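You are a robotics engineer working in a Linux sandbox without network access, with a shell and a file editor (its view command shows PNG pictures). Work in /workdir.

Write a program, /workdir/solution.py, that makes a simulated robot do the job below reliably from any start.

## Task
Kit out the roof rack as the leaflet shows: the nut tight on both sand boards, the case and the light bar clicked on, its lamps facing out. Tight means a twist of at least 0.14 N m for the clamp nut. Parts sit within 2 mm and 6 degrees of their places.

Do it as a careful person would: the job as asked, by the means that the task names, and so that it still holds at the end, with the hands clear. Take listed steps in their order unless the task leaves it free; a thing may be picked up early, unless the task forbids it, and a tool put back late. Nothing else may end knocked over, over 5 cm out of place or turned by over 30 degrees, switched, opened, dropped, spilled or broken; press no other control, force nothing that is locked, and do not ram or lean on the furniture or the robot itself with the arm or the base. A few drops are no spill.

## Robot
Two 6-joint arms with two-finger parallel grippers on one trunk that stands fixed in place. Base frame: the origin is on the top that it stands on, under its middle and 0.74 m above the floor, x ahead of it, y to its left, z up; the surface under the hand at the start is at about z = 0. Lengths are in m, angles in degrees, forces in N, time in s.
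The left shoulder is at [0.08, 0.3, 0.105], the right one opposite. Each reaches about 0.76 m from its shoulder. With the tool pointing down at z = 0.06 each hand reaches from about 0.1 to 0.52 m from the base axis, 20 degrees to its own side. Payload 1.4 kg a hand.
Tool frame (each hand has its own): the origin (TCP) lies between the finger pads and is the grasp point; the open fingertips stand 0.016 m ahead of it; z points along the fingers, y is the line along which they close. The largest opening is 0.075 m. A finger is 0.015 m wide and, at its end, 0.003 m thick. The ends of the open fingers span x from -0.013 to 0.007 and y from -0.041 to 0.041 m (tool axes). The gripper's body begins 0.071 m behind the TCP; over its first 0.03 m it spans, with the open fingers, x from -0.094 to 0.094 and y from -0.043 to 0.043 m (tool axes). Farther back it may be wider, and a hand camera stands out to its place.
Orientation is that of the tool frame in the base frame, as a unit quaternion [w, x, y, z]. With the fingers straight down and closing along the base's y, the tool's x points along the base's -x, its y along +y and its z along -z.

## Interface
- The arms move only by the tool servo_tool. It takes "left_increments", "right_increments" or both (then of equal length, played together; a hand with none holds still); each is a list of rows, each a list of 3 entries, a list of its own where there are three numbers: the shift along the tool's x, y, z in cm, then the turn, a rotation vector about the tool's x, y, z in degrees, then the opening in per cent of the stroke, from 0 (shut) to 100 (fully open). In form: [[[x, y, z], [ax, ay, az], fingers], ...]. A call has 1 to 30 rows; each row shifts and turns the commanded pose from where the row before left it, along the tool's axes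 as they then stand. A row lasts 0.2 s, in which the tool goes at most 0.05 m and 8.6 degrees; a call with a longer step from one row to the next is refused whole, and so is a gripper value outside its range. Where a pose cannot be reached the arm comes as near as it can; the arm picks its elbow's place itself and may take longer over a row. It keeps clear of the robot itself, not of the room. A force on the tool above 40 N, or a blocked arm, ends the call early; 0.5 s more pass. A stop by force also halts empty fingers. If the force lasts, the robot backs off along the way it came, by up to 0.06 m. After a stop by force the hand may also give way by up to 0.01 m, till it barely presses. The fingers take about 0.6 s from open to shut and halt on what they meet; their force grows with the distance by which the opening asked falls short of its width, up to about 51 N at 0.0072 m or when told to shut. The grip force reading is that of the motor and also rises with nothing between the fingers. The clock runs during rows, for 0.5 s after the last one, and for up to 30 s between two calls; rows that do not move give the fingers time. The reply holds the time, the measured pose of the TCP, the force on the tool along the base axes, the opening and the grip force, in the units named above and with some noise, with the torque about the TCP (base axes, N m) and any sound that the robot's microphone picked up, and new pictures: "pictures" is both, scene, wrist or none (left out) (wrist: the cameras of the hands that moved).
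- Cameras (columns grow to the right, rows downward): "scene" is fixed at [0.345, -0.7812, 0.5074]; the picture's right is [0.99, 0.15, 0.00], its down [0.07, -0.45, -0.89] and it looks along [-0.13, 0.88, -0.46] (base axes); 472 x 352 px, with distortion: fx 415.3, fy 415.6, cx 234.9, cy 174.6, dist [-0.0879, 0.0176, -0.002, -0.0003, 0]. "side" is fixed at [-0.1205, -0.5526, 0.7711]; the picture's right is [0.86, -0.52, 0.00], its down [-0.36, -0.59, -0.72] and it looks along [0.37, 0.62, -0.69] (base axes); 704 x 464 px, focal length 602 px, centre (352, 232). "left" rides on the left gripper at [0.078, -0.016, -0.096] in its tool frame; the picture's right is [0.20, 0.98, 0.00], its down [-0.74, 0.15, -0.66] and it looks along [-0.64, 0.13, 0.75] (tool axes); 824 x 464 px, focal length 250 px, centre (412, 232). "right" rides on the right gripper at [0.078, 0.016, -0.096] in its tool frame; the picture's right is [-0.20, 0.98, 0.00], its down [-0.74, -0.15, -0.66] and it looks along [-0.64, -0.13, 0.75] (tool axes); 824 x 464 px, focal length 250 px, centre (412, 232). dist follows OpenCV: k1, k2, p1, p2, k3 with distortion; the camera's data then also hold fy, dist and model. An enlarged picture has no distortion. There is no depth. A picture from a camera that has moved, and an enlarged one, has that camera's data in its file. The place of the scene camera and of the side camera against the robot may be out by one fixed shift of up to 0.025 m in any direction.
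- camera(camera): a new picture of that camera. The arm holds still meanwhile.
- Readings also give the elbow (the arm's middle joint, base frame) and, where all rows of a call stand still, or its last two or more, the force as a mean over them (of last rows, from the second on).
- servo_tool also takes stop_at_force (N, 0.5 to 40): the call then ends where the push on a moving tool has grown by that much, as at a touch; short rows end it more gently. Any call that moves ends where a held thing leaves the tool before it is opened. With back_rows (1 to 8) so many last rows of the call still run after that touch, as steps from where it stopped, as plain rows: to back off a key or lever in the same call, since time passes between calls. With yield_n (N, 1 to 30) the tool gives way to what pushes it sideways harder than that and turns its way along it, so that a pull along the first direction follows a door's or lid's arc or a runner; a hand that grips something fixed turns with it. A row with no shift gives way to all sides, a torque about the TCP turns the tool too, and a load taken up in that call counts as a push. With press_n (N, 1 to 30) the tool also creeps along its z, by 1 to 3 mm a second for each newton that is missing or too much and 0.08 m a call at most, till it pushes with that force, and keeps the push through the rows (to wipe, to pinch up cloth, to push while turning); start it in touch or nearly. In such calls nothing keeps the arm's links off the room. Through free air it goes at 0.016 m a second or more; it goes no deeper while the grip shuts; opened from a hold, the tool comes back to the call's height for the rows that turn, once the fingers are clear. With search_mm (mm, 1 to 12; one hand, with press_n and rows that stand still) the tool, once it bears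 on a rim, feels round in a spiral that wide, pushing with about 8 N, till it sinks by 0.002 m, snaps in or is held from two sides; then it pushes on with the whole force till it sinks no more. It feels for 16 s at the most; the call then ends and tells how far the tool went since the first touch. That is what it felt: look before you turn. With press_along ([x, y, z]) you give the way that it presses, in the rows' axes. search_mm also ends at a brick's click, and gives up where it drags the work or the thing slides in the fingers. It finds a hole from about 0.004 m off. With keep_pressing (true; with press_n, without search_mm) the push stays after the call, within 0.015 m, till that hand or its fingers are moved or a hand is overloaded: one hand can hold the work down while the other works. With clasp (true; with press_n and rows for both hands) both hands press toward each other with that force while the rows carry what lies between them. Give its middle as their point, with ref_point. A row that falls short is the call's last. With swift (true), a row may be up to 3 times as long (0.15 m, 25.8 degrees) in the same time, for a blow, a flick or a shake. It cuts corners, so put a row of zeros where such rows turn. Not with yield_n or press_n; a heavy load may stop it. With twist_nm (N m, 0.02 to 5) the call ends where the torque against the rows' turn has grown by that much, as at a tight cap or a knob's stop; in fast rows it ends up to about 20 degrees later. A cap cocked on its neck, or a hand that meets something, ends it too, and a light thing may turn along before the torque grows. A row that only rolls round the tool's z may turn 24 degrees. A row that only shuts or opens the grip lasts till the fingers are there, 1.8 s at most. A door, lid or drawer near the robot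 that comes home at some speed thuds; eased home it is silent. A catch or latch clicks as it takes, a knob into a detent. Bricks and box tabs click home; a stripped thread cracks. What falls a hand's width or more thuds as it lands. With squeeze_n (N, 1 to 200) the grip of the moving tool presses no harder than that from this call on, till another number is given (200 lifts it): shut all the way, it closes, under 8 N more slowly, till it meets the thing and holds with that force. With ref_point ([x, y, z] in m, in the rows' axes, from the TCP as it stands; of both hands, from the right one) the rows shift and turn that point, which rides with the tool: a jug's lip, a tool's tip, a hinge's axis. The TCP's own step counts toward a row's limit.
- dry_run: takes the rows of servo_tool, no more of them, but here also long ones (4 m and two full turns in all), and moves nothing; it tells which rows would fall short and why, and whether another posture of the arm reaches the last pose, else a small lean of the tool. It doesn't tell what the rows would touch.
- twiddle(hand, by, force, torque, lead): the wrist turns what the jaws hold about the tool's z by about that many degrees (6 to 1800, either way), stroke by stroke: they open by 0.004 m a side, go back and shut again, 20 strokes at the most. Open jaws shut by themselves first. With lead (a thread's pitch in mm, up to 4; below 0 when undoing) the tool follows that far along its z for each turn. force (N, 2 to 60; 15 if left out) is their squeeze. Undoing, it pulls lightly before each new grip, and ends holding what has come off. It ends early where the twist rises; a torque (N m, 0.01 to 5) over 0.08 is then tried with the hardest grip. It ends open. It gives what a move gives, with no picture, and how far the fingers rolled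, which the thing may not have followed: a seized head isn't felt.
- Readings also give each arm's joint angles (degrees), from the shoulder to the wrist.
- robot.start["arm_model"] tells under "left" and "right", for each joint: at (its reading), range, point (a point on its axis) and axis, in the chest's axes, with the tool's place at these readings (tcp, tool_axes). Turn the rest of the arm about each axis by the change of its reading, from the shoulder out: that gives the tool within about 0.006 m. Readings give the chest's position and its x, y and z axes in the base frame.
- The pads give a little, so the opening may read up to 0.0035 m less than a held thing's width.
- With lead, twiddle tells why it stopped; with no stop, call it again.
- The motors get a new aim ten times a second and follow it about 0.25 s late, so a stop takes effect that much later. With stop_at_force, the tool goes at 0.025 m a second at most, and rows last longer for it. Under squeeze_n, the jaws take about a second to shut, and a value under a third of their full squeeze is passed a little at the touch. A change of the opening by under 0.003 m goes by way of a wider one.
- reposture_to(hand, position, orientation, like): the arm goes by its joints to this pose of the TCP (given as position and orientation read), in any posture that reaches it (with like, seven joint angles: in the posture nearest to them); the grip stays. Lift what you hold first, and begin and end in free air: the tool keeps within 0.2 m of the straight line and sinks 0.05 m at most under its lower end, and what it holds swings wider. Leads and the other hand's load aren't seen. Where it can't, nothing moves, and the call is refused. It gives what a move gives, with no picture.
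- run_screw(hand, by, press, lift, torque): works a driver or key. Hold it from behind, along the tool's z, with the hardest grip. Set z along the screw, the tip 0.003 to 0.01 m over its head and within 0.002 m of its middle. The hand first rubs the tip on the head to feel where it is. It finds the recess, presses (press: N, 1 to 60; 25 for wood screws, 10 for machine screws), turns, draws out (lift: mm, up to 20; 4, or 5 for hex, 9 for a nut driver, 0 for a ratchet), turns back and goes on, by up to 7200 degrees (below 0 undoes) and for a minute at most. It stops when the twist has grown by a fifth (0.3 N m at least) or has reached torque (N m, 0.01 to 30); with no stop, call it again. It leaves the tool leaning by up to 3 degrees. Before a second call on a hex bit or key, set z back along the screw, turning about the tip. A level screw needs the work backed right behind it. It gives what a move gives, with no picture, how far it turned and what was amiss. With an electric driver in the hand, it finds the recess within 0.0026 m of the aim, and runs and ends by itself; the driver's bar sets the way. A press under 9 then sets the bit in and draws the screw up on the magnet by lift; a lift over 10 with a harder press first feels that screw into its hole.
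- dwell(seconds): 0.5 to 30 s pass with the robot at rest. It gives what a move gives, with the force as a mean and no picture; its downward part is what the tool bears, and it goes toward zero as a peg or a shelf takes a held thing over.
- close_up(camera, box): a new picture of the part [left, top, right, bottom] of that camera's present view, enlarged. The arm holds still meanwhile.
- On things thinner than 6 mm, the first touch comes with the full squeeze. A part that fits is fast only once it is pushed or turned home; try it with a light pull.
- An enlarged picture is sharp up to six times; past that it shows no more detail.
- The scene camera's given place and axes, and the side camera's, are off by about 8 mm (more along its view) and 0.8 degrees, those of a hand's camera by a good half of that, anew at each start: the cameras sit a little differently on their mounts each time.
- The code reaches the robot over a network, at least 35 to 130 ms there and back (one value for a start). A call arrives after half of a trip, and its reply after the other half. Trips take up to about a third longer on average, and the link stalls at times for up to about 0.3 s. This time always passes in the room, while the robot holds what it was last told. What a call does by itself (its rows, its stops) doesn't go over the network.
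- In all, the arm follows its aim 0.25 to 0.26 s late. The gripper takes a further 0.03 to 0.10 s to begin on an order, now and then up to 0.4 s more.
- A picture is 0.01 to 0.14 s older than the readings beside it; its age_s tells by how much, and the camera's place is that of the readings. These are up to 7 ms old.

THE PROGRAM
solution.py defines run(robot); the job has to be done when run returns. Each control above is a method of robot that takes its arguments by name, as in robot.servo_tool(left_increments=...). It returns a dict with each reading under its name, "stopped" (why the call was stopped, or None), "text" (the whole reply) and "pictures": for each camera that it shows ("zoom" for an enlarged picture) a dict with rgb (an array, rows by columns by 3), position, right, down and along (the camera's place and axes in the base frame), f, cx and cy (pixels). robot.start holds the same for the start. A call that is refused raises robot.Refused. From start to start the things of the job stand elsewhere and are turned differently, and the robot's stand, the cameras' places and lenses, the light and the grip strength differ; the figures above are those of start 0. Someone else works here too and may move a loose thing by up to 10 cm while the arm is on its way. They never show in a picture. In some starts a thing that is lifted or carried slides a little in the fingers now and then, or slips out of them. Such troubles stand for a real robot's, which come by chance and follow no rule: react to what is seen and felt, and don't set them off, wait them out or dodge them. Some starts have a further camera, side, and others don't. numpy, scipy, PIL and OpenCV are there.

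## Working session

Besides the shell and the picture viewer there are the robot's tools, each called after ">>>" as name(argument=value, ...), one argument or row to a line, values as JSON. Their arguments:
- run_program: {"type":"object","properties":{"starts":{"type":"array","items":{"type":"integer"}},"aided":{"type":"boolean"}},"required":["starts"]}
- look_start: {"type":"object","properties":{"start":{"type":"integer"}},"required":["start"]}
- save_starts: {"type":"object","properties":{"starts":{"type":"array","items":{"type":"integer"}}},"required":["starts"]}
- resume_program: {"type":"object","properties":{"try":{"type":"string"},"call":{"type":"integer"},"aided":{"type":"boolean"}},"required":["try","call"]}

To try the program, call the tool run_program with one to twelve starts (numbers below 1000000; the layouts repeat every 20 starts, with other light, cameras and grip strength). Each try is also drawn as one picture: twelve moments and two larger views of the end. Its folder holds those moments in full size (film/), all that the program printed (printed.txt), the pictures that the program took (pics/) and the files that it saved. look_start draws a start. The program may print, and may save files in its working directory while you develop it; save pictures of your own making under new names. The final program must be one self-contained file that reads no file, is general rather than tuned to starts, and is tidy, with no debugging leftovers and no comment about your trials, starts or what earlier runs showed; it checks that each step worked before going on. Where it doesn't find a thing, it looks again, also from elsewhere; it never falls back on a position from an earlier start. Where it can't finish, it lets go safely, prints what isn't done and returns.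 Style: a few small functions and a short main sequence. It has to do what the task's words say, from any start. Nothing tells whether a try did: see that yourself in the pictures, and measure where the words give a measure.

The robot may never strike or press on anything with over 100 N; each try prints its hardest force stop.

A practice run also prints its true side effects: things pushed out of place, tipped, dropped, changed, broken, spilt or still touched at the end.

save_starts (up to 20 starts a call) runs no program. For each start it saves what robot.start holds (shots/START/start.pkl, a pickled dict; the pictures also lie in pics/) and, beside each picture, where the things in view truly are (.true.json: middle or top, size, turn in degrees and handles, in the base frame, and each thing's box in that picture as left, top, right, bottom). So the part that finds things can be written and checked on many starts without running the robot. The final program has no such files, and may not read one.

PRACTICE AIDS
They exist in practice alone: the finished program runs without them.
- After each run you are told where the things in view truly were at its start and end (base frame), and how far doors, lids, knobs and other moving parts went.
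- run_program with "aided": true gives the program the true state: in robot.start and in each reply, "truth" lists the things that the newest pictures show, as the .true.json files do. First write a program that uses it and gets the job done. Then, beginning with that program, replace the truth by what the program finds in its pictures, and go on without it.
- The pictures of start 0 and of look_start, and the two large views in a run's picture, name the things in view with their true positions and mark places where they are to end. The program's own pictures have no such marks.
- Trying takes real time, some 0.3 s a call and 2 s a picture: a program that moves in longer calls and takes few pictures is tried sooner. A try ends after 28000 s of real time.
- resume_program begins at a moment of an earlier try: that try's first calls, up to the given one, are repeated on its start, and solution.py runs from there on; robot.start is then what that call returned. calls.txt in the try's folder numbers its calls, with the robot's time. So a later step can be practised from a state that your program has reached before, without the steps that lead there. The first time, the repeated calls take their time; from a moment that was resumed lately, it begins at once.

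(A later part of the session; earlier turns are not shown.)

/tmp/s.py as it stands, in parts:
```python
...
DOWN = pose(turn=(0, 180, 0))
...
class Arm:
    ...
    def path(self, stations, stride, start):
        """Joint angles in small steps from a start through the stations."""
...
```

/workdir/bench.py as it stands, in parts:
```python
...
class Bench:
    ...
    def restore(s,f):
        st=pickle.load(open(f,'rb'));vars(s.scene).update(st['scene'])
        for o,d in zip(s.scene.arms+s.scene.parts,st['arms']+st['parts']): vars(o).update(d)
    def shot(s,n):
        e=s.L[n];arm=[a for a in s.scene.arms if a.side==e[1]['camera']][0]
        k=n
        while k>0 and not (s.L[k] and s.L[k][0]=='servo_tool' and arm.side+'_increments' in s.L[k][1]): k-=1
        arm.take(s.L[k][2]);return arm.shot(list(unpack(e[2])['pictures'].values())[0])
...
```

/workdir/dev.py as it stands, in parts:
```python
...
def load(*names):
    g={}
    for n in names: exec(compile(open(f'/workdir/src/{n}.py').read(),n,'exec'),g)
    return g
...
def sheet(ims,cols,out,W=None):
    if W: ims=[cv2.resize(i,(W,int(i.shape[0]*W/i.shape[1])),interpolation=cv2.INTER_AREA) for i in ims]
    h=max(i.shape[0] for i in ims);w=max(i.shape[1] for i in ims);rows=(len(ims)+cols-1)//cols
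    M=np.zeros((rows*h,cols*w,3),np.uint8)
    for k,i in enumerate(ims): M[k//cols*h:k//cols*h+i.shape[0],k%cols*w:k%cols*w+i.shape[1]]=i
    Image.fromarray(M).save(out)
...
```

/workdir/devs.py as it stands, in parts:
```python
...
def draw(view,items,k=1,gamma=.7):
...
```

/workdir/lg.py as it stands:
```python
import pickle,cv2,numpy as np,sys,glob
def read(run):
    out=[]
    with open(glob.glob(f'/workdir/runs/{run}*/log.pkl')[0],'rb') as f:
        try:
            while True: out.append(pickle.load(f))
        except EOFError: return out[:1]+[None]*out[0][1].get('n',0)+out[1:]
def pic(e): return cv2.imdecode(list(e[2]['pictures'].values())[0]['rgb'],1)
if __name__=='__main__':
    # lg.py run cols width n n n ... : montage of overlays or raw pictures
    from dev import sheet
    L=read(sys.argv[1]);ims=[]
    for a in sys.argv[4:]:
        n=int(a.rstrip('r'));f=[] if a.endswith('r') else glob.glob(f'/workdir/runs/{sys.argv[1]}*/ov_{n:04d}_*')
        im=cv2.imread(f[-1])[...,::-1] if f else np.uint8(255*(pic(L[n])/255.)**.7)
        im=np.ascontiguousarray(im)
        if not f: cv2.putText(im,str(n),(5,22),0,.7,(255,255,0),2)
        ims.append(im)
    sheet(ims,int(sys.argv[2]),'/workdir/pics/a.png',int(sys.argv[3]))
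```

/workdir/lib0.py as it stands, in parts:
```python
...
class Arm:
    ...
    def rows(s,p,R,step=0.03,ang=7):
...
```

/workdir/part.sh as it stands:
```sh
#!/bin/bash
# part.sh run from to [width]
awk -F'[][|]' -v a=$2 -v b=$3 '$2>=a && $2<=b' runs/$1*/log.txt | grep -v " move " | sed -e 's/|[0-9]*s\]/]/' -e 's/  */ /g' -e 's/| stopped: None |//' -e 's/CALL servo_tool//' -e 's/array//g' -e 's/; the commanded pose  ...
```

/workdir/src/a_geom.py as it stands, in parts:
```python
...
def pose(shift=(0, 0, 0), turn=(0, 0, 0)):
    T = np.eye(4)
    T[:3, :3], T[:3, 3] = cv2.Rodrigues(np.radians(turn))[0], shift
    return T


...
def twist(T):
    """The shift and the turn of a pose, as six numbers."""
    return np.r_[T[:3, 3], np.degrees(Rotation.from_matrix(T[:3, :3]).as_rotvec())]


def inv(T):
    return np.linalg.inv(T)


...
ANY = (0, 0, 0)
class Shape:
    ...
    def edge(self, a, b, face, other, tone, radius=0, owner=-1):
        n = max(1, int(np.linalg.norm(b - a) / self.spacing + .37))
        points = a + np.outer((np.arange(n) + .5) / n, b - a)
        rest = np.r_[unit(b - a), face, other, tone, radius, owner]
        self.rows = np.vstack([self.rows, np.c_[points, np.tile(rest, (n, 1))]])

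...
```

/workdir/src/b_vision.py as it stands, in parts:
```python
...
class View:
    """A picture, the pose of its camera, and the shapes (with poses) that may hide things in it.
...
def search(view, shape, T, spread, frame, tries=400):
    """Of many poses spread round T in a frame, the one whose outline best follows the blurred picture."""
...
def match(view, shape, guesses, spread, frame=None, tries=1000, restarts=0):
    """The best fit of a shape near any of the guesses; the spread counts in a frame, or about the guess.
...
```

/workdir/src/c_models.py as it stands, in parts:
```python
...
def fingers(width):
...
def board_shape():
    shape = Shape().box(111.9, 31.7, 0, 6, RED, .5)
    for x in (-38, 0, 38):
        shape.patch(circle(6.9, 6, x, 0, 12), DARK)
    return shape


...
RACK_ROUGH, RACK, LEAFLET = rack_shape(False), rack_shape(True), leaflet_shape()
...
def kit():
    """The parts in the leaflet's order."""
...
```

View /workdir/pics/a.png

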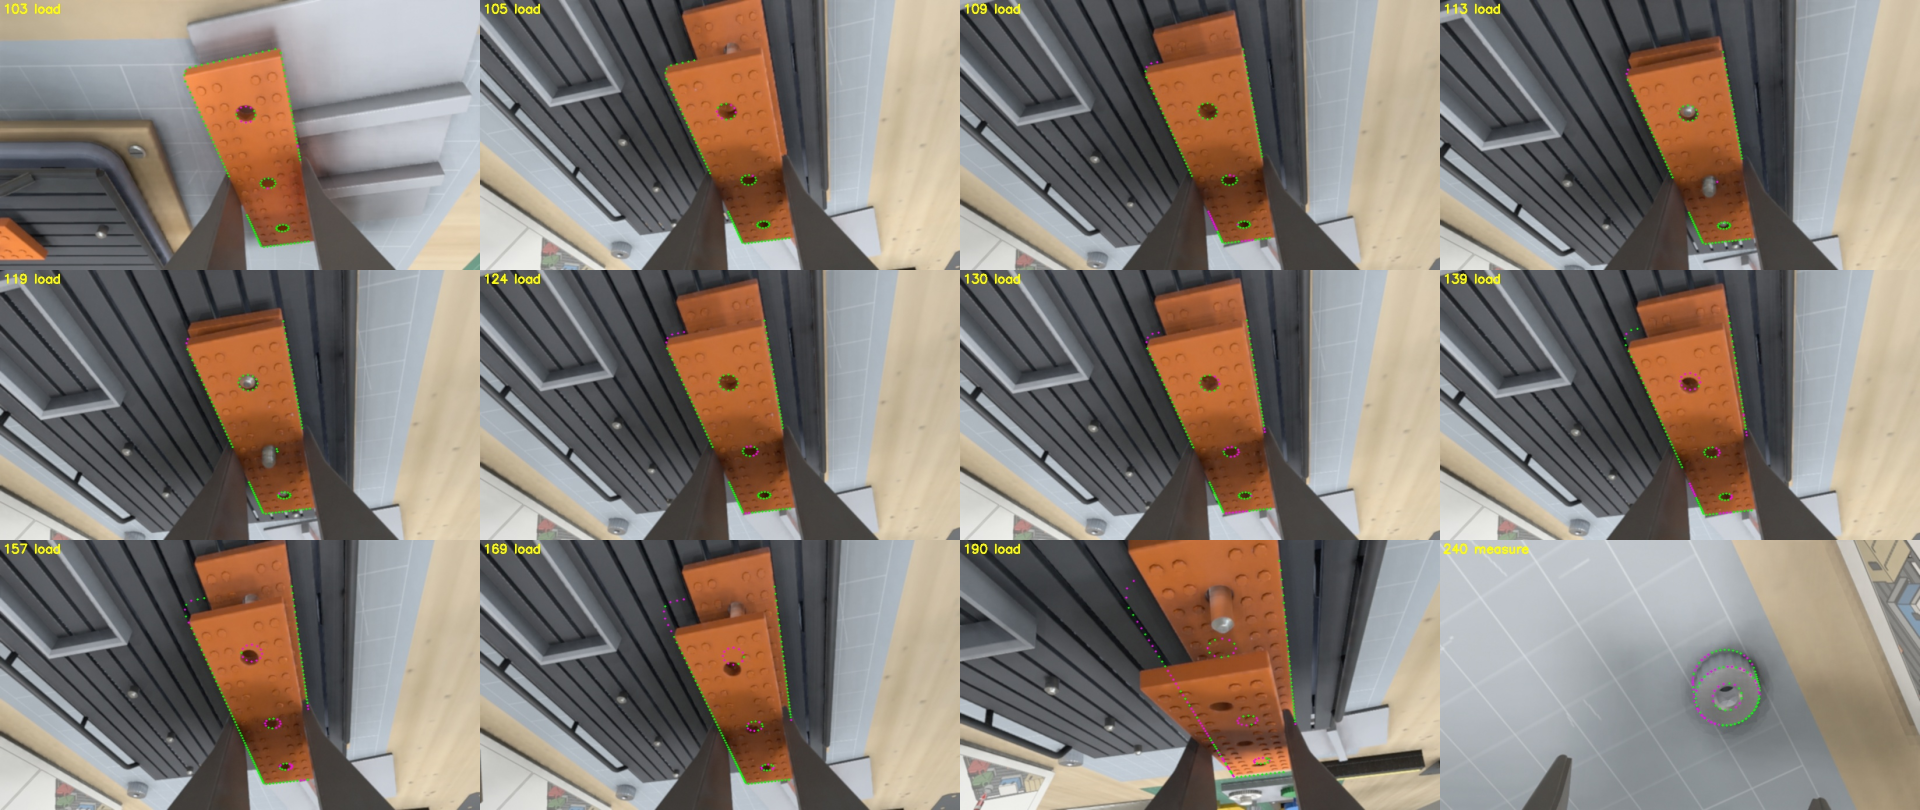

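```bash
cd /workdir && cat devs.py; ./part.sh 023_start61 92 130 135 | grep -v "dry_run\|^ [a-z]"; echo; ./part.sh 026_start78 92 128 135 | grep -v "dry_run\|^ [a-z]"
```

```text
from dev import *
import os,time
g=load('a_geom','b_vision','c_models','d_arm','e_scene','f_plan','g_job');globals().update(g)
np.set_printoptions(precision=1,suppress=True,linewidth=200)
def truth(layout):
    seen=[]
    for f in sorted(glob.glob(f'/workdir/shots/{layout%20}/pics/*.true.json')):
        d=json.load(open(f))
        for t in (d if isinstance(d,list) else d.get('things',d.get('truth'))):
            if not any(s['name']==t['name'] and np.allclose(s['centre'],t['centre'],atol=.003) for s in seen): seen.append(t)
    return seen
def survey_shots(s):
    d=f'/workdir/runs/009_start{s}/pics/';out=[];arms=[]
    class R: start=pickle.load(open(f'/workdir/shots/{s%20}/start.pkl','rb'))
    for h in('right','left'):
        p=R.start['pictures'][h]=picfile(d+'000_'+h);W=campose(p)@inv(nominal(h))
        R.start[h+'_position']=W[:3,3]/1000;R.start[h+'_orientation']=np.roll(Rotation.from_matrix(W[:3,:3]).as_quat(),1)
        A=Arm(R,h);arms.append(A)
        for f in sorted(glob.glob(d+f'*_{h}.png')):
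            p=picfile(f[:-4]);A.joints=A.solve(campose(p)@inv(nominal(h)),-10);sh=A.shot(p);sh.name=os.path.basename(f)[:-4];out.append(sh)
    return arms,out
def wire(im,v,shape,T,col=(0,255,0)):
    for rings in shape.rings:
        px=v.pixels(apply(T,rings)).round().astype(int)
        for r in px: cv2.polylines(im,[r],True,col,1)
        for r in px.transpose(1,0,2): cv2.polylines(im,[np.ascontiguousarray(r)],False,col,1)
def draw(view,items,k=1,gamma=.7):
    im=(255*(view.rgb/255.)**gamma).astype(np.uint8)
    if k!=1: im=cv2.resize(im,None,fx=k,fy=k,interpolation=cv2.INTER_CUBIC)
    im=np.ascontiguousarray(im)
    for shape,T in items:
        l=Outline(view,shape,T)
        if not len(l.point): continue
        off,suit=l.crossings(2);ok=((np.abs(off)<1.2)&(suit>.15)).any(1)
        for p,o in zip(l.pixel,ok): cv2.circle(im,tuple(int(round(c)) for c in ((p+.5)*k-.5)*16),18,(0,255,0) if o else (255,0,255),-1,cv2.LINE_AA,4)
    return im
def scatter(x,y,bad,title,W=560,H=400):
    im=np.full((H,W,3),255,np.uint8);x0,x1,y0,y1=x.min(),x.max(),y.min(),y.max()
    f=lambda a,b:(int(40+(a-x0)/(x1-x0)*(W-50)),int(H-25-(b-y0)/(y1-y0)*(H-45)))
    for v in np.linspace(x0,x1,7): cv2.line(im,f(v,y0),f(v,y1),(220,)*3);cv2.putText(im,f'{v:.0f}',(f(v,y0)[0]-15,H-8),0,.4,(0,0,0))
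    for v in np.linspace(y0,y1,7): cv2.line(im,f(x0,v),f(x1,v),(220,)*3);cv2.putText(im,f'{v:.0f}',(2,f(x0,v)[1]+4),0,.4,(0,0,0))
    for a,b,c in zip(x,y,bad): cv2.circle(im,f(a,b),3,(230,0,0) if c else (0,170,0),-1)
    cv2.putText(im,title,(50,14),0,.5,(0,0,0));return im
[92] measure share 1.00 n 91 [287.4 -70.1 35.3 0.1 0. -91.5] True
[92] off [-0.7 -0.5 0.7 0.2 0.6 0. ]
[92] = check 
[92] #### MOUNT second sand board
[95] measure share 0.89 n 137 [387.1 134.2 10.1 1.5 -1.5 23.4] True
[95] = inspect True
[95] off [207.6 -93.2 -29.9 -0. -2.2 -64.7]
[95] off [-207.6 93.2 -29.9 2.5 -0. 115.3]
[95] PLAN second sand board [387.1 134.2 10.1 1.5 -1.5 23.4] 20.7 ('left', ([ -2.2, 0. , 17.8, 0. , -12. , 0. ]), ([287.2, -70.3, 40. ,
[97] measure share 0.95 n 113 [386.6 133.7 11. 0.7 0.3 22.6] True
[97] off [ -2.4 -0.7 -11.8 -0.6 -2.5 -1.3]
[99] measure share 0.98 n 111 [386.5 134.2 12.1 0.5 0.1 22.8] True
[99] off [ 1.2 -0.5 1. -0.5 -0.3 0.3]
[101]  {'squeeze_n': 30} t 220.1 [([0.3819, 0.1416, 0.0292], [0.6, -0.7, 1.5], 0.04, 50.8)]  
[103] load share 0.88 n 80 tool in part [ -4.6 0. 17.9 0. -12.5 -0.2] w 31.4
[103] = pick 
[105] load share 0.89 n 81 tool in part [ -4.5 0. 17.9 -0.2 -12.4 -0.2] w 31.4
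[106] rack share 0.91 n 353 [ 1.5 -1.4 1. -0.3 -0.5 0. ] LOAD AT [-0.7 5.4 32. 0.9 0.7 1. ]
[106] off [-0.7 5.4 11. 0.9 0.7 1. ]
[110] load share 0.95 n 87 tool in part [ -3.6 0.2 17.4 0. -12.3 -0.2] w 31.4
[111] rack share 0.88 n 384 [ 0.2 0.3 0.3 -0.3 -0.5 0.3] LOAD AT [ 0.1 -2.6 22.9 -0.5 -0.3 -0.2]
[111] off [ 0.1 -2.6 1.9 -0.5 -0.3 -0.2]
[114] off [-0.3 0.1 -0.5 -0.2 0.1 0.2]
[115]  {'press_n': 5} t 245.8 [([0.2919, -0.0542, 0.0582], [2.1, -4.3, 6.6], -0.01, -30.2)]  
[116] load share 0.90 n 82 tool in part [ -3.1 0.2 17.2 0.1 -12.2 -0.2] w 31.4
[117] rack share 0.85 n 342 [ 0.1 0.3 0. -0.1 -0.5 0.3] LOAD AT [-1.3 -0.2 1.1 -0.4 0. 0.3]
[117] = seat 
[118]  {'press_n': 1} t 249.3 [([0.2919, -0.0541, 0.0583], [0.4, -2.4, 4.8], 0.04, -30.2)]  
[121] rack share 0.83 n 399 [ 0.5 0.2 0.6 -0.2 -0.5 0.3]
[122] measure share 0.92 n 98 [286.9 -67.6 41.8 -0.7 -0.7 -91.7] True
[122] off [-3.2 -0.6 1.3 0.2 -0.4 -0.1]
[122] ! check the second sand board does not sit in its place
[122] = put_back 
[122] #### MOUNT second sand board
[126] measure share 1.00 n 49 [256.8 -42.5 0. -0. -0. 88.2] True
[126] = inspect True
[126] off [ 26.8 31.3 -40. -0. 0. 0.1]
[126] off [ -26.8 -31.3 -40. 0. 0. -179.9]
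[126] PLAN second sand board [256.8 -42.5 0. -0. -0. 88.2] -inf None
[126] = put_back 
[126] #### MOUNT second sand board
[129] measure share 0.00 n 0 [256.8 -42.5 0. 0. 0. 88.2] False
[129] = inspect False

[92] measure share 0.99 n 147 seen 0.92 [240.8 323.3 12.6 -0.7 -0.8 168.8] True
[92] = inspect left
[92] PLAN second sand board [240.8 323.3 12.6 -0.7 -0.8 168.8] 19.9 ('left', ([ 0. , -0. , 17.2, 0. , -0. , 180. ]), ([247.9, 86.7, 40.
[95] measure share 0.90 n 128 seen 1.00 [239.5 323. 13. 0.5 -1.1 168.5] True
[95] off [-2.1 0.6 -8.9 0.5 0.1 -1.1]
[98] measure share 1.00 n 137 seen 1.00 [240.2 323.6 12.8 0.6 -1.3 168.9] True
[98] off [ 0.6 0.3 -0.4 -0.4 -0.2 0.4]
[100]  {'squeeze_n': 30} t 188.0 [([0.2257, 0.3174, 0.0267], [1.3, -0.6, 1.0], -0.04, -13.4)]  
[102] load share 0.99 n 103 seen 0.73 tool in part [ 0.9 -0. 14.6 0.6 -0.4 179.7] w 31.4
[102] = pick 
[105] load share 0.98 n 75 seen 0.53 tool in part [ 0.7 -0. 19. 1.3 0.9 -179.9] w 31.4
[106] rack share 0.91 n 394 seen 0.36 [ 0.4 0.7 -1. 0.3 -0.2 -0. ] LOAD AT [ 1. -2.2 35.8 -1. 1.8 0.2]
[106] off [ 1. -2.2 14.8 -1. 1.8 0.2]
[110] load share 0.98 n 94 seen 0.68 tool in part [ 0.4 -0.1 18.4 0.8 0.7 -180. ] w 31.4
[111] rack share 0.89 n 426 seen 0.42 [ 1. -0.2 -0.8 0.4 -0.2 0.3] LOAD AT [-0.3 0.8 20.6 0.3 -0.3 -0.1]
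[111] off [-0.3 0.8 -0.4 0.3 -0.3 -0.1]
[111] off [-0.3 0.8 -0.4 0.3 -0.3 -0.1]
[112]  {'press_n': 5} t 203.9 [([0.2369, 0.0968, 0.0563], [1.9, -2.0, 5.5], -0.04, -34.0)]  
[113] load share 0.96 n 79 seen 0.56 tool in part [ -0.7 -0.1 18. 1.7 0.2 -179.9] w 31.4
[114] rack share 0.91 n 402 seen 0.43 [ 0.5 0.1 -1.4 0.3 -0.2 0.2] LOAD AT [ 1.1 0.5 1.1 0.5 0.3 -0.2]
[114] = seat 
[115]  {'press_n': 1} t 206.2 [([0.2369, 0.0969, 0.0564], [1.0, -1.7, 4.5], 0.02, -34.0)]  
[119] rack share 0.87 n 475 seen 0.51 [ 1.7 1.1 -0.5 0.5 -0.3 0.2]
[120] measure share 0.87 n 112 seen 0.90 [246. 89.6 42.2 1.5 -0.9 90.1] True
[120] off [ 1.2 0.8 2.7 -0.1 -1.2 -0.4]
[120] = sits False
[120] #### MOUNT second sand board
[123] measure share 0.96 n 93 seen 0.61 [248. 89.3 42.4 1.5 -1. 89.6] True
[123] = inspect left
[124] rack share 0.88 n 595 seen 0.63 [ 2. 0.4 -0.6 -0.2 -0.3 -0.1]
[125] measure share 0.96 n 86 seen 0.56 [247.5 89.2 40.9 -0. -0.3 90. ] True
[125] off [ 0.5 0. 1.5 -0. 0.1 -0.2]
[125] = sits True
[126] rack share 0.88 n 596 seen 0.63 [ 2. 0.3 -0.6 -0.2 -0.3 -0.1]
[127] measure share 0.94 n 85 seen 0.56 [247.5 89.1 40.8 -0.2 -0.3 90.1] True
[127] off [ 0.4 0. 1.4 -0.1 0.2 -0.2]
[127] = sits True
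[127] #### MOUNT clamp nut
```

```bash
cd /workdir && cat > t50.py <<'E'
"""collects the held-part pictures of the logged runs into a pickle"""
from bench import *
import re
def nums(s): return np.array([float(x) for x in re.findall(r'-?\d+\.?\d*',s)])
cases=[]
for d in sorted(glob.glob('/workdir/runs/02[136]_start*')):
    run=os.path.basename(d);lines=open(d+'/log.txt').read().split('\n');B=None;seq=None
    for l in lines:
        m=re.match(r'\[(\d+)\|',l)
        if not m: continue
        n=int(m[1])
        if '#### MOUNT' in l:
            name=l.split('MOUNT ')[1];seq=None
            if B is None: B=Bench(run,n)
            else: B.restore(f'{d}/snap_{n}.pkl')
        elif 'PLAN' in l and 'array' in l:
            a=re.findall(r'array\((\[.*?\])\)',l);g_=nums(a[0]);goal=nums(a[1])
            part=[p for p in B.scene.parts if p.name==name][0];part.pose=None
            seq=dict(run=run,name=name,grasp=pose(g_[:3],g_[3:])@DOWN,goal=pose(goal[:3],goal[3:]),items=[],rack=B.scene.rack,done=[(p.name,p.pose) for p in B.scene.parts if p.pose is not None])
            cases.append(seq)
        elif seq and ' load share' in l:
            if B.L[n][0]!='close_up': continue
            sh=B.shot(n);seq['items'].append(dict(n=n,pic=B.L[n][2]['pictures']['zoom'],tool=sh.tool,mount=sh.arm.mount,width=sh.width,old=nums(l.split('tool in part')[1])[:6],pressed=any('press_n' in B.L[k][1] for k in (n-1,))))
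        elif seq and ' rack share' in l and 'LOAD AT' in l and seq['items']:
            r=nums(re.search(r'\[[^\]|]*\] LOAD',l)[0]);seq['items'][-1]['place']=seq['goal']@pose(r[:3],r[3:])
        elif seq and '= seat' in l: seq['items'][-1]['seated']=True
pickle.dump(cases,open('/tmp/loads.pkl','wb'));print(len(cases),sum(len(c['items']) for c in cases))
E
python3 t50.py
```

```text
202 805
```

```bash
cd /workdir && cat > t51.py <<'E'
from bench import *
import sys
from multiprocessing import Pool
cases=pickle.load(open('/tmp/loads.pkl','rb'));K={p.name:p for p in kit()}
def view_of(c,it,screens,lenient=True):
    p=dict(it['pic']);p['rgb']=cv2.imdecode(p['rgb'],1)
    return View(p,it['tool']@it['mount'],[(fingers(it['width']),it['tool']),*screens],lenient)
def chain(a):
    c,var=a;part=K[c['name']];held=inv(c['grasp']);out=[]
    for it in c['items']:
        things=[(K[n].shape,T) for n,T in c['done']]+[(RACK,c['rack'])]
        if 'local' in var and 'place' in it: things=[(s,it['place']@inv(c['goal'])@T) for s,T in things]
        if 'nored' in var: things=[]
        v=view_of(c,it,things)
        if 'anchor' in var: held=pose(*(twist(held@c['grasp'])*(1,0,1,0,1,0)).reshape(2,3))@inv(c['grasp'])
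        s=.4 if 'tight' in var else .7
        f=match(v,part.shape,[it['tool']@held],(4,s,4,1.5,8,1.5),it['tool'],restarts=120)
        if f.share>.65: held=inv(it['tool'])@f.pose
        out.append((twist(held@c['grasp']),f.share,twist(inv(it['place'])@it['tool']@held) if it.get('seated') else None))
    return out
if __name__=='__main__':
    sel=[c for c in cases if sys.argv[1] in c['name'] and c['items']]
    with Pool(2) as P:
        for var in sys.argv[2:]:
            R=P.map(chain,[(c,var) for c in sel]);print('==',var)
            at=np.array([o[2] for r in R for o in r if o[2] is not None]);print('seated n',len(at),'mean',at.mean(0),'sd',at.std(0),'max',np.abs(at).max(0))
            d=np.array([b[0]-a[0] for r in R for a,b in zip(r,r[1:])]);print('step median',np.median(np.abs(d),0).round(2).tolist(),'p90',np.percentile(np.abs(d),90,axis=0).round(2).tolist())
            print(' '.join(f"{c['run'][-2:]}:{max(np.abs(o[0]-r[0][0])[[0,2]].max() for o in r):.1f}" for c,r in zip(sel,R)))
            pickle.dump((sel,R),open(f'/tmp/r_{var}.pkl','wb'))
E
time python3 t51.py second cur anchor anchor_nored anchor_local anchor_nored_tight; python3 t51.py first cur anchor_tight
```

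```text
== cur
seated n 24 mean [ 0.4 -0.1  1.2 -0.1  0.1 -0.1] sd [1.5 0.3 1.7 0.6 0.5 0.3] max [3.4 1.  5.4 2.7 1.3 0.8]
step median [0.43, 0.15, 0.63, 0.13, 0.37, 0.12] p90 [1.61, 0.42, 2.29, 0.32, 1.18, 0.32]
41:4.3 42:1.6 48:1.2 61:0.8 62:0.7 63:0.6 64:0.8 65:1.3 66:1.4 66:1.6 66:6.0 67:0.0 69:1.4 70:1.7 71:1.0 72:1.0 73:0.0 73:2.7 73:0.6 74:1.0 75:16.2 75:0.4 76:1.4 77:3.4 78:4.3 79:6.4 80:1.7
== anchor
seated n 24 mean [ 0.4 -0.1  1.3 -0.1  0.1 -0.1] sd [1.5 0.3 1.8 0.7 0.6 0.3] max [3.4 1.  5.4 2.9 1.3 0.8]
step median [0.23, 0.09, 0.5, 0.11, 0.4, 0.12] p90 [1.21, 0.34, 1.76, 0.36, 1.38, 0.3]
41:4.4 42:1.5 48:1.2 61:0.8 62:0.7 63:0.7 64:2.2 65:1.4 66:1.4 66:1.6 66:2.3 67:0.0 69:1.4 70:1.8 71:1.5 72:1.0 73:0.0 73:2.7 73:0.5 74:1.0 75:9.4 75:0.4 76:1.5 77:3.4 78:4.3 79:8.9 80:1.7
== anchor_nored
seated n 24 mean [-0.4 -0.1  1.4 -0.1  0.2  0. ] sd [1.8 0.3 1.7 0.7 1.2 0.3] max [6.3 1.  5.5 2.9 5.9 0.7]
step median [0.25, 0.09, 0.37, 0.12, 0.26, 0.08] p90 [1.0, 0.35, 1.74, 0.39, 1.14, 0.36]
41:3.8 42:1.2 48:0.8 61:1.2 62:0.8 63:1.3 64:0.7 65:1.3 66:0.5 66:2.3 66:2.5 67:0.0 69:1.4 70:0.7 71:0.9 72:0.4 73:0.0 73:0.1 73:0.6 74:1.0 75:9.5 75:0.6 76:1.6 77:2.1 78:4.4 79:10.6 80:1.7
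== anchor_local
seated n 24 mean [ 0.2 -0.1  1.2 -0.1  0.1 -0.1] sd [1.5 0.4 1.5 0.8 0.6 0.3] max [3.6 1.1 5.1 3.2 1.4 0.7]
step median [0.26, 0.08, 0.48, 0.11, 0.35, 0.13] p90 [1.06, 0.34, 1.61, 0.33, 1.34, 0.33]
41:4.4 42:0.7 48:1.2 61:0.8 62:0.8 63:0.8 64:0.6 65:1.2 66:0.7 66:1.4 66:2.3 67:0.0 69:1.2 70:0.8 71:1.8 72:0.6 73:0.0 73:2.8 73:0.5 74:1.0 75:9.5 75:0.5 76:1.4 77:2.1 78:4.3 79:6.5 80:1.0
== anchor_nored_tight
seated n 24 mean [-0.3 -0.1  1.4 -0.   0.1  0. ] sd [1.3 0.3 1.7 0.7 1.1 0.3] max [3.7 1.  5.5 3.  4.9 0.7]
step median [0.26, 0.07, 0.36, 0.13, 0.25, 0.09] p90 [0.89, 0.25, 1.63, 0.43, 1.21, 0.35]
41:3.8 42:1.2 48:0.8 61:1.2 62:0.8 63:1.3 64:0.6 65:1.3 66:0.5 66:2.3 66:2.5 67:0.0 69:1.3 70:0.7 71:0.9 72:0.5 73:0.0 73:0.1 73:0.6 74:1.0 75:12.1 75:0.4 76:1.4 77:2.1 78:4.4 79:7.0 80:1.6
== cur
seated n 22 mean [ 0.2 -0.1  0.5 -0.1 -0.1 -0.1] sd [0.7 0.4 0.2 0.7 0.5 0.2] max [1.4 1.  0.9 2.7 1.  0.5]
step median [0.08, 0.04, 0.15, 0.13, 0.1, 0.03] p90 [0.22, 0.11, 0.69, 0.27, 0.7, 0.15]
41:3.9 42:0.5 48:0.4 61:0.6 62:4.1 63:0.2 64:0.5 65:1.1 66:0.4 67:0.8 69:0.4 70:5.9 71:0.9 72:0.4 73:2.3 74:0.3 75:0.5 76:1.1 77:0.6 78:0.6 79:0.6 80:0.5
== anchor_tight
seated n 22 mean [ 0.2 -0.1  0.5  0.  -0.1 -0.1] sd [0.7 0.4 0.2 0.7 0.5 0.2] max [1.4 1.  0.9 2.8 1.  0.5]
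step median [0.08, 0.02, 0.16, 0.11, 0.12, 0.03] p90 [0.22, 0.08, 0.69, 0.28, 0.68, 0.15]
41:3.9 42:0.5 48:0.4 61:0.6 62:4.0 63:0.3 64:0.5 65:1.0 66:0.4 67:0.7 69:0.4 70:5.9 71:0.9 72:0.5 73:2.3 74:0.3 75:0.5 76:1.0 77:0.6 78:0.6 79:0.6 80:0.6
real	2m13.562s
user	3m20.280s
sys	0m3.006s
```

```bash
cd /workdir && cat > t52.py <<'E'
from t51 import *
sel,R=pickle.load(open('/tmp/r_anchor_nored.pkl','rb'));ims=[]
for c,r in zip(sel,R):
    if c['run'][-2:] in('75','79') and len(r)>4:
        print(c['run']);
        for it,o in zip(c['items'],r): print(' ',it['n'],o[0],round(o[1],2),o[2])
        for k in ((3,8,9) if c['run'][-2:]=='75' else (2,3,4)):
            if k>=len(r): continue
            it=c['items'][k];v=view_of(c,it,[]);im=draw(v,[(K[c['name']].shape,it['tool']@pose(*r[k][0].reshape(2,3))@inv(c['grasp']))])[:,150:700].copy()
            cv2.putText(im,str(it['n']),(5,22),0,.7,(255,255,0),2);ims.append(im)
sheet(ims[:6],3,'/workdir/pics/a.png',620)
E
python3 t52.py
```

```text
026_start75
  103 [ 0.3 -0.2 -3.1 -0.5 -0.2 -0.1] 0.91 None
  105 [ 0.3 -0.4 -2.7 -0.3 -0.5 -0.3] 0.86 None
  109 [ 1.4  0.1 -4.6 -0.5  0.1  0. ] 0.85 None
  113 [ 1.5  0.1 -4.6 -0.5  0.  -0. ] 0.93 None
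  116 [ 1.5  0.1 -4.6 -0.6  0.   0. ] 0.93 None
  119 [ 1.5  0.  -4.7 -0.7  0.   0. ] 0.93 None
  124 [ 1.8  0.3 -5.4 -0.6  0.5  0.2] 0.88 None
  130 [ 0.4 -0.2 -2.9  0.4 -0.7 -0.5] 0.77 None
  139 [ 1.4  0.  -4.6 -0.3  0.   0.1] 0.85 None
  144 [ 1.3  0.2 -4.4 -0.4  0.2 -0.1] 0.83 None
  149 [ 0.2 -0.4 -2.7 -0.4 -0.4 -0.3] 0.82 None
  157 [ 0.3 -0.3 -2.8 -0.2 -0.3 -0.3] 0.76 None
  166 [ 0.1 -0.3 -3.  -0.4  0.5 -0.2] 0.77 None
  169 [-0.3 -0.4 -2.9 -0.2  1.8 -0.3] 0.81 None
  172 [-0.5 -0.3 -2.8 -0.   2.2 -0.4] 0.85 None
  180 [-4.6 -0.2 -2.9  0.4 18.1 -0.5] 0.77 None
  183 [-5.6 -0.5 -2.5 -0.3 20.3 -0.3] 0.8 None
  187 [-5.7 -0.4 -2.3  0.  20.4 -0.6] 0.81 None
  190 [-6.5 -0.5 -2.4 -0.5 23.9 -0. ] 0.8 None
  193 [-9.2 -0.2 -3.4 -1.2 39.6  0.5] 0.74 None
  195 [-9.1 -0.2 -3.7 -1.1 39.7  0.5] 0.76 None
026_start79
  100 [ 0.2 -0.2 -2.9  0.1  0.2  0.7] 0.98 None
  102 [ 0.4  0.1  0.9  0.1 -0.1  0.2] 0.87 None
  110 [ 0.8 -0.2 -0.1 -0.1  0.3  0. ] 0.86 None
  119 [ 2.1 -0.2  3.3 -0.2  1.  -0. ] 0.84 None
  122 [ 3.4 -0.4  1.8  0.2  1.5 -0.3] 0.87 None
  125 [-2.   0.   3.7  1.3 23.  -0.6] 0.77 None
  130 [-2.7 -0.   5.8  0.3 19.4  0.1] 0.78 None
  138 [-3.8  0.   7.8  1.1 17.3 -0.6] 0.76 None
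  141 [-6.6 -0.2  6.9  0.6 14.4 -1.2] 0.86 [-6.3  0.2  1.9 -0.4  5.9  0.6]
```

View /workdir/pics/a.png

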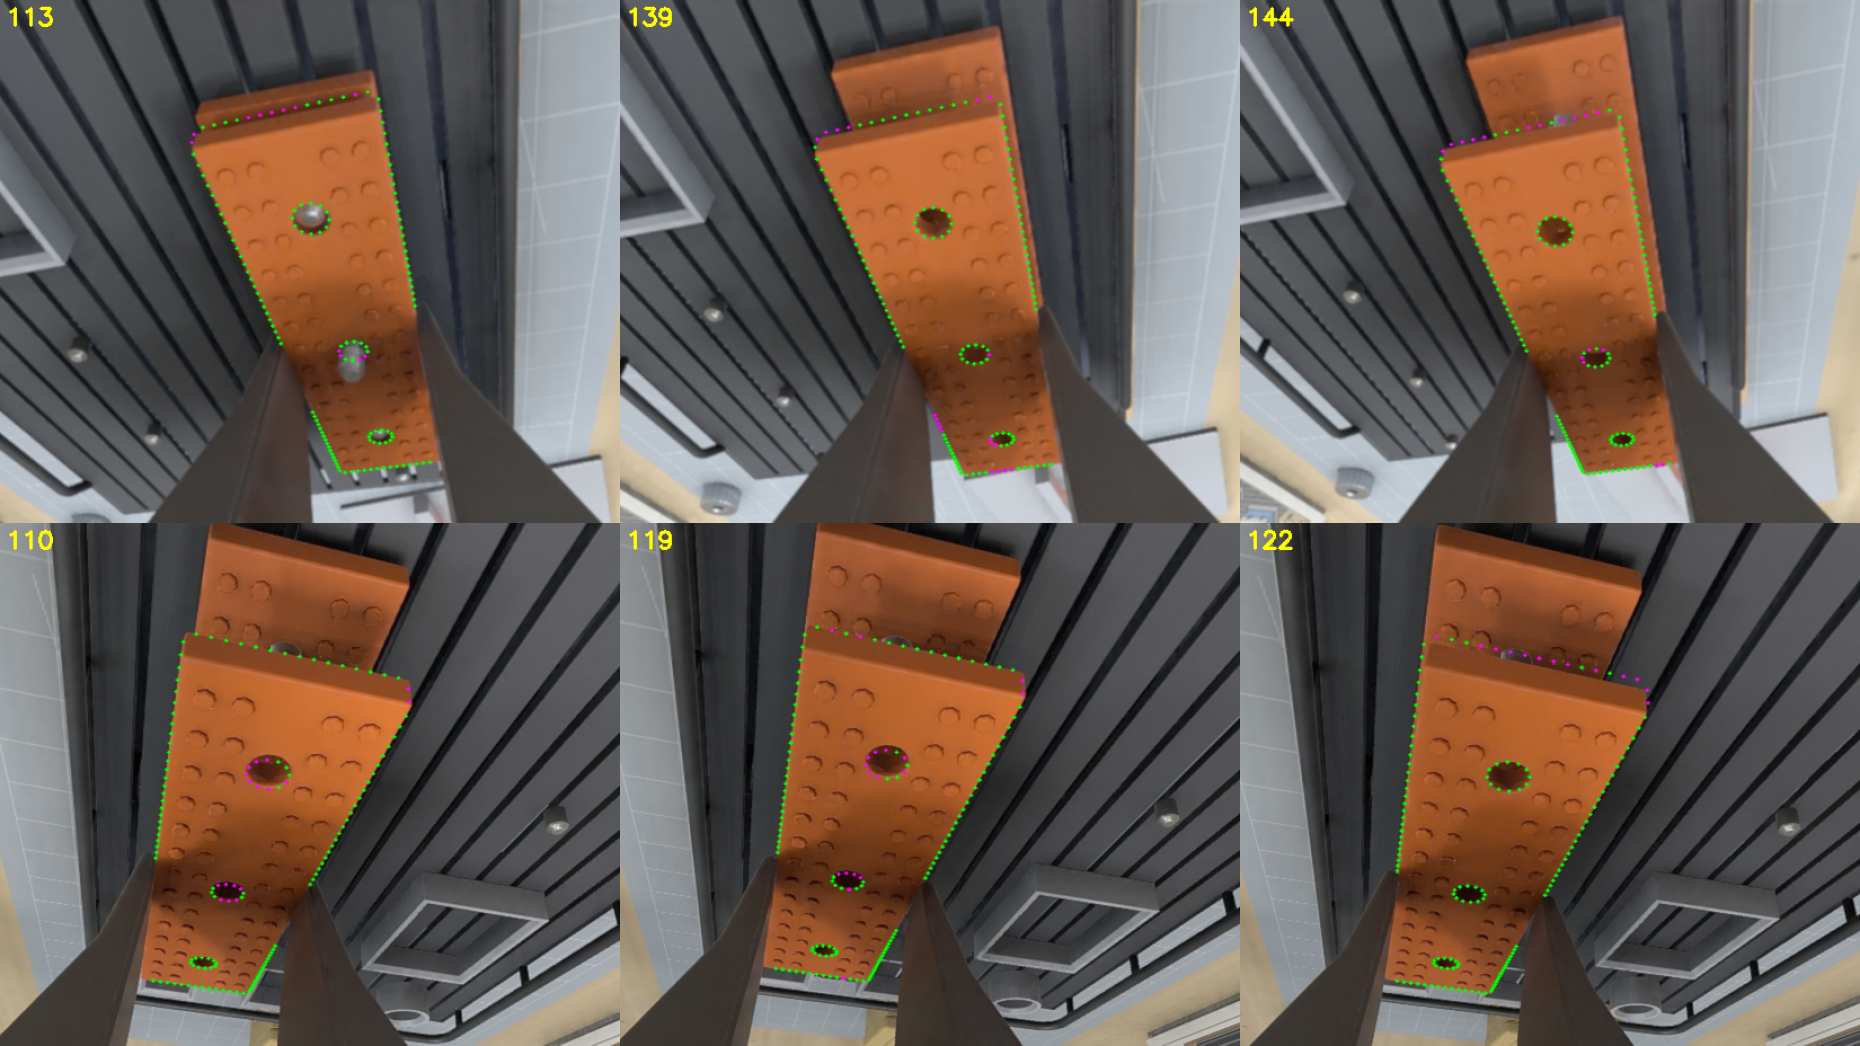

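```bash
cd /workdir && python3 - <<'E'
s=open('t51.py').read()
s=s.replace("""        f=match(v,part.shape,[it['tool']@held],(4,s,4,1.5,8,1.5),it['tool'],restarts=120)""","""        spread=(4,s,4,1.5,8,1.5)
        if 'hard' in var and out: spread=(4,.01,4,.02,8,.02)
        if 'firm' in var and out: spread=(4,.03,4,.1,8,.1)
        if 'always' in var: spread=(4,.02,4,.5,8,.1)
        f=match(v,TOP if 'top' in var else part.shape,[it['tool']@held],spread,it['tool'],restarts=120)""")
s=s.replace("def view_of","TOP=board_shape()\nfor x in (-55.6,55.6): TOP.edge(np.array([x,-15,5.8]),np.array([x,15,5.8]),(np.sign(x),0,0),(0,0,1),ANY)\nTOP.rows[-30:,9:12]=(0,0,1)\ndef view_of")
open('t51.py','w').write(s)
E
time python3 t51.py second hard hard_nored firm_nored hard_nored_top hard_local_top always_anchor_nored_top; python3 t51.py first hard hard_top
```

```text
== hard
seated n 24 mean [ 0.  -0.1  0.7 -0.2  0.2 -0.1] sd [1.2 0.4 1.6 0.7 1.2 0.3] max [2.3 0.9 5.4 2.7 5.1 0.9]
step median [0.14, 0.0, 0.11, 0.0, 0.09, 0.0] p90 [0.68, 0.0, 0.52, 0.0, 1.02, 0.0]
41:3.4 42:0.4 48:0.3 61:0.7 62:0.4 63:0.6 64:1.7 65:3.3 66:0.7 66:0.3 66:2.4 67:0.0 69:1.2 70:1.7 71:0.7 72:0.7 73:0.0 73:0.1 73:0.7 74:1.0 75:9.6 75:0.3 76:0.8 77:3.7 78:3.7 79:9.1 80:0.8
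== hard_nored
seated n 24 mean [-0.1 -0.1  0.9 -0.2 -0.  -0.1] sd [1.  0.4 1.5 0.7 0.4 0.3] max [2.  0.9 5.5 2.7 1.  0.9]
step median [0.18, 0.0, 0.12, 0.0, 0.11, 0.0] p90 [0.79, 0.0, 0.72, 0.0, 0.66, 0.0]
41:3.7 42:0.5 48:0.7 61:0.7 62:0.7 63:1.3 64:0.5 65:0.8 66:0.5 66:0.3 66:2.3 67:0.0 69:1.2 70:0.7 71:0.7 72:0.3 73:0.0 73:0.1 73:0.7 74:1.0 75:9.6 75:0.2 76:0.7 77:2.6 78:3.5 79:9.1 80:1.0
== firm_nored
seated n 24 mean [-0.1 -0.1  0.9 -0.2  0.  -0.1] sd [1.  0.4 1.5 0.7 0.4 0.3] max [2.1 0.9 5.5 2.7 1.  0.9]
step median [0.19, 0.0, 0.17, 0.0, 0.12, 0.01] p90 [0.81, 0.0, 0.75, 0.01, 0.66, 0.04]
41:3.7 42:0.5 48:0.7 61:0.8 62:0.7 63:1.3 64:0.6 65:0.8 66:0.5 66:0.3 66:2.1 67:0.0 69:1.2 70:0.7 71:0.7 72:0.3 73:0.0 73:0.1 73:0.7 74:1.0 75:9.7 75:0.2 76:0.7 77:2.5 78:3.6 79:9.1 80:0.9
== hard_nored_top
seated n 24 mean [ 0.  -0.1  1.  -0.1  0.1 -0.1] sd [1.4 0.4 1.5 0.7 0.5 0.3] max [3.8 1.  5.3 2.9 1.4 0.9]
step median [0.05, 0.0, 0.07, 0.0, 0.06, 0.0] p90 [0.68, 0.0, 0.63, 0.0, 0.98, 0.0]
41:3.7 42:0.5 48:0.2 61:0.2 62:0.5 63:0.5 64:0.3 65:0.4 66:2.8 66:0.2 66:4.0 67:0.0 69:0.2 70:0.2 71:0.7 72:2.1 73:0.0 73:0.1 73:0.2 74:0.2 75:10.3 75:0.6 76:0.3 77:2.5 78:3.6 79:8.4 80:0.5
== hard_local_top
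seated n 24 mean [ 0.1 -0.1  0.9 -0.2  0.1 -0.1] sd [1.1 0.4 1.7 0.7 0.5 0.3] max [2.9 1.  6.4 2.9 1.7 0.9]
step median [0.05, 0.0, 0.07, 0.0, 0.06, 0.0] p90 [0.48, 0.0, 0.27, 0.0, 0.93, 0.0]
41:3.7 42:0.5 48:0.2 61:0.2 62:0.4 63:0.5 64:0.3 65:0.3 66:0.7 66:0.2 66:1.9 67:0.0 69:0.2 70:0.2 71:0.7 72:0.1 73:0.0 73:2.5 73:0.2 74:0.2 75:10.3 75:0.1 76:0.4 77:2.5 78:3.6 79:8.3 80:0.5
== always_anchor_nored_top
seated n 24 mean [ 0.1 -0.2  0.9 -0.1  0.3 -0.1] sd [1.2 0.4 1.6 0.9 0.6 0.4] max [3.  1.  5.5 3.3 1.5 1.2]
step median [0.06, 0.0, 0.1, 0.06, 0.08, 0.01] p90 [0.69, 0.01, 0.54, 0.21, 0.96, 0.03]
41:3.6 42:0.5 48:0.1 61:0.1 62:0.5 63:0.5 64:1.4 65:0.5 66:2.8 66:0.2 66:4.1 67:0.0 69:0.5 70:0.2 71:0.4 72:0.2 73:0.0 73:0.0 73:0.2 74:2.4 75:10.2 75:0.8 76:0.5 77:2.2 78:3.8 79:8.3 80:0.4
== hard
seated n 22 mean [ 0.1 -0.   0.3 -0.  -0.  -0.1] sd [0.6 0.5 0.3 0.7 0.4 0.3] max [1.3 1.  0.8 2.8 0.8 0.8]
step median [0.06, 0.0, 0.07, 0.0, 0.1, 0.0] p90 [0.22, 0.0, 0.26, 0.0, 0.68, 0.0]
41:3.9 42:0.3 48:0.3 61:0.4 62:4.7 63:0.3 64:0.3 65:0.3 66:0.3 67:0.4 69:0.1 70:5.4 71:0.5 72:0.2 73:2.4 74:0.3 75:0.3 76:0.4 77:0.4 78:0.4 79:0.2 80:0.3
== hard_top
seated n 22 mean [ 0.4 -0.   0.6 -0.1  0.  -0.1] sd [1.2 0.5 0.5 0.8 0.5 0.3] max [2.1 1.  2.5 3.1 1.6 0.8]
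step median [0.06, 0.0, 0.1, 0.0, 0.11, 0.0] p90 [0.37, 0.0, 0.53, 0.0, 0.59, 0.0]
41:3.8 42:0.4 48:0.7 61:0.4 62:4.3 63:0.3 64:0.3 65:1.4 66:2.4 67:0.4 69:0.1 70:5.4 71:0.8 72:0.2 73:2.4 74:0.3 75:0.3 76:1.3 77:0.5 78:0.4 79:0.2 80:0.3
real	3m45.660s
user	6m17.498s
sys	0m5.031s
```

```bash
cd /workdir && ./part.sh 026_start79 96 150 135 | grep -v "dry_run\|^ [a-z]"; python3 lg.py 026_start79 4 480 100 102 110 119 122 125 130 138
```

```text
[96] measure share 0.90 n 83 seen 1.00 [403.3 107.8 12.2 0.7 -0.6 171.3] True
[96] off [-0.8 0.1 0.6 -0.7 -0.2 -0.5]
[98]  {'squeeze_n': 30} t 198.0 [([0.3947, 0.1043, 0.0275], [-0.1, -0.6, 1.5], 0.02, 21.8)]  
[100] load share 0.98 n 75 seen 0.76 tool in part [ 2.7 -0.2 15.3 -34.4 0. -175.9] w 31.9
[100] = pick 
[102] load share 0.90 n 53 seen 0.57 tool in part [ 3.9 0. 18.9 -34.1 0.3 -176.5] w 31.3
[103] rack share 0.94 n 335 seen 0.41 [-0.8 1.1 -0.2 0.1 0.3 -0.1] LOAD AT [ 0.3 -4.1 40.4 -1.1 1. 1. ]
[103] off [ 0.3 -4.1 19.4 -1.1 1. 1. ]
[110] load share 0.97 n 65 seen 0.69 tool in part [ 2.1 -0.3 18. -34.3 0.2 -176.6] w 31.3
[111] rack share 0.97 n 346 seen 0.42 [ 0.8 -1.2 0.3 0. 0.5 0.1] LOAD AT [ 0.6 1.8 20.2 0.1 -0.3 -0.3]
[111] off [ 0.6 1.8 -0.8 0.1 -0.3 -0.3]
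[117] off [-0.5 0.7 2.1 -0.1 0.2 -0.2]
[118]  {'press_n': 5} t 233.5 [([0.2912, -0.1634, 0.0784], [3.6, -7.2, 7.8], 0.03, -25.5)]  
[119] load share 0.97 n 67 seen 0.70 tool in part [ 2.2 -0.3 21.5 -35.3 0.4 -176.5] w 30.9
[120] rack share 0.96 n 344 seen 0.43 [ 0.6 -1.1 -0.2 -0. 0.4 0.2] LOAD AT [-1.6 0. 17.2 -0.6 0.4 -0. ]
[121]  {'press_n': 10} t 237.3 [([0.2911, -0.1638, 0.0777], [1.6, -5.4, 11.0], -0.01, -25.5)]  
[122] load share 0.97 n 54 seen 0.54 tool in part [ 2.1 -0.4 21.3 36.4 -0.1 176.2] w 30.9
[123] rack share 0.96 n 339 seen 0.43 [ 0.4 -1.3 -0.8 -0. 0.3 0.2] LOAD AT [-1.5 -0.2 17.4 -1. 1. 0. ]
[124]  {'press_n': 16} t 241.0 [([0.3007, -0.1908, 0.0697], [0.9, -3.7, 11.2], 0.03, -25.5)]  
[125] load share 0.87 n 40 seen 0.63 tool in part [ 5.9 -0.6 19.4 68.1 1. 166.1] w 30.9
[126] rack share 0.90 n 296 seen 0.46 [ 1.1 -1.9 -1.5 -0.2 -0.1 0.4] LOAD AT [-28.1 -9.5 11.7 -2.6 -12.3 0. ]
[127]  {'press_n': 1} t 243.5 [([0.3007, -0.1911, 0.0698], [-3.5, 3.9, 5.9], 0.01, -25.4)]  
[130] load share 0.88 n 41 seen 0.59 tool in part [ 6. -0.4 19.7 63.6 1.5 168.1] w 30.9
[131] rack share 0.92 n 329 seen 0.49 [ 0.6 -1.9 0. -0.2 0.2 0.3] LOAD AT [-22.2 -7.1 13.1 -0.6 -12.8 -0.4]
[131] off [-22.2 -7.1 -7.9 -0.6 -12.8 -0.4]
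[138] load share 0.85 n 43 seen 0.72 tool in part [ 6.9 -0. 20.1 61. 1.7 169.2] w 30.9
[139] rack share 0.89 n 265 seen 0.46 [ 0.3 -1.6 0.5 -0.1 0.5 0.2] LOAD AT [-0.4 -0.2 22.9 -0.3 1.5 -0.2]
[139] off [-0.4 -0.2 1.9 -0.3 1.5 -0.2]
[139] off [-0.4 -0.2 1.9 -0.3 1.5 -0.2]
[140]  {'press_n': 5} t 266.9 [([0.2914, -0.1581, 0.0586], [0.0, -1.3, 6.2], 0.08, -24.2)]  
[141] load share 0.93 n 13 seen 0.31 tool in part [ 7.3 -0. 19.7 64.6 2.2 167.7] w 30.9
[142] rack share 0.78 n 247 seen 0.58 [-1.7 -1.8 -0.3 -0.1 0.2 0.4] LOAD AT [ 1.7 0.1 0.2 -0.2 0.1 -0.4]
[142] = seat 
[143]  {'press_n': 1} t 270.1 [([0.2914, -0.1581, 0.0586], [0.4, -1.2, 4.8], 0.03, -24.2)]  
[147] rack share 0.84 n 323 seen 0.68 [-1.4 -1.5 1.1 -0.1 0.4 0.3]
[148] measure share 0.99 n 26 seen 0.47 [ 302. -163.9 41. -0.5 0.3 91. ] True
[148] off [ 0.3 -0.4 -0.1 -0. 0. -0.3]
[148] = sits True
[148] #### MOUNT clamp nut
```

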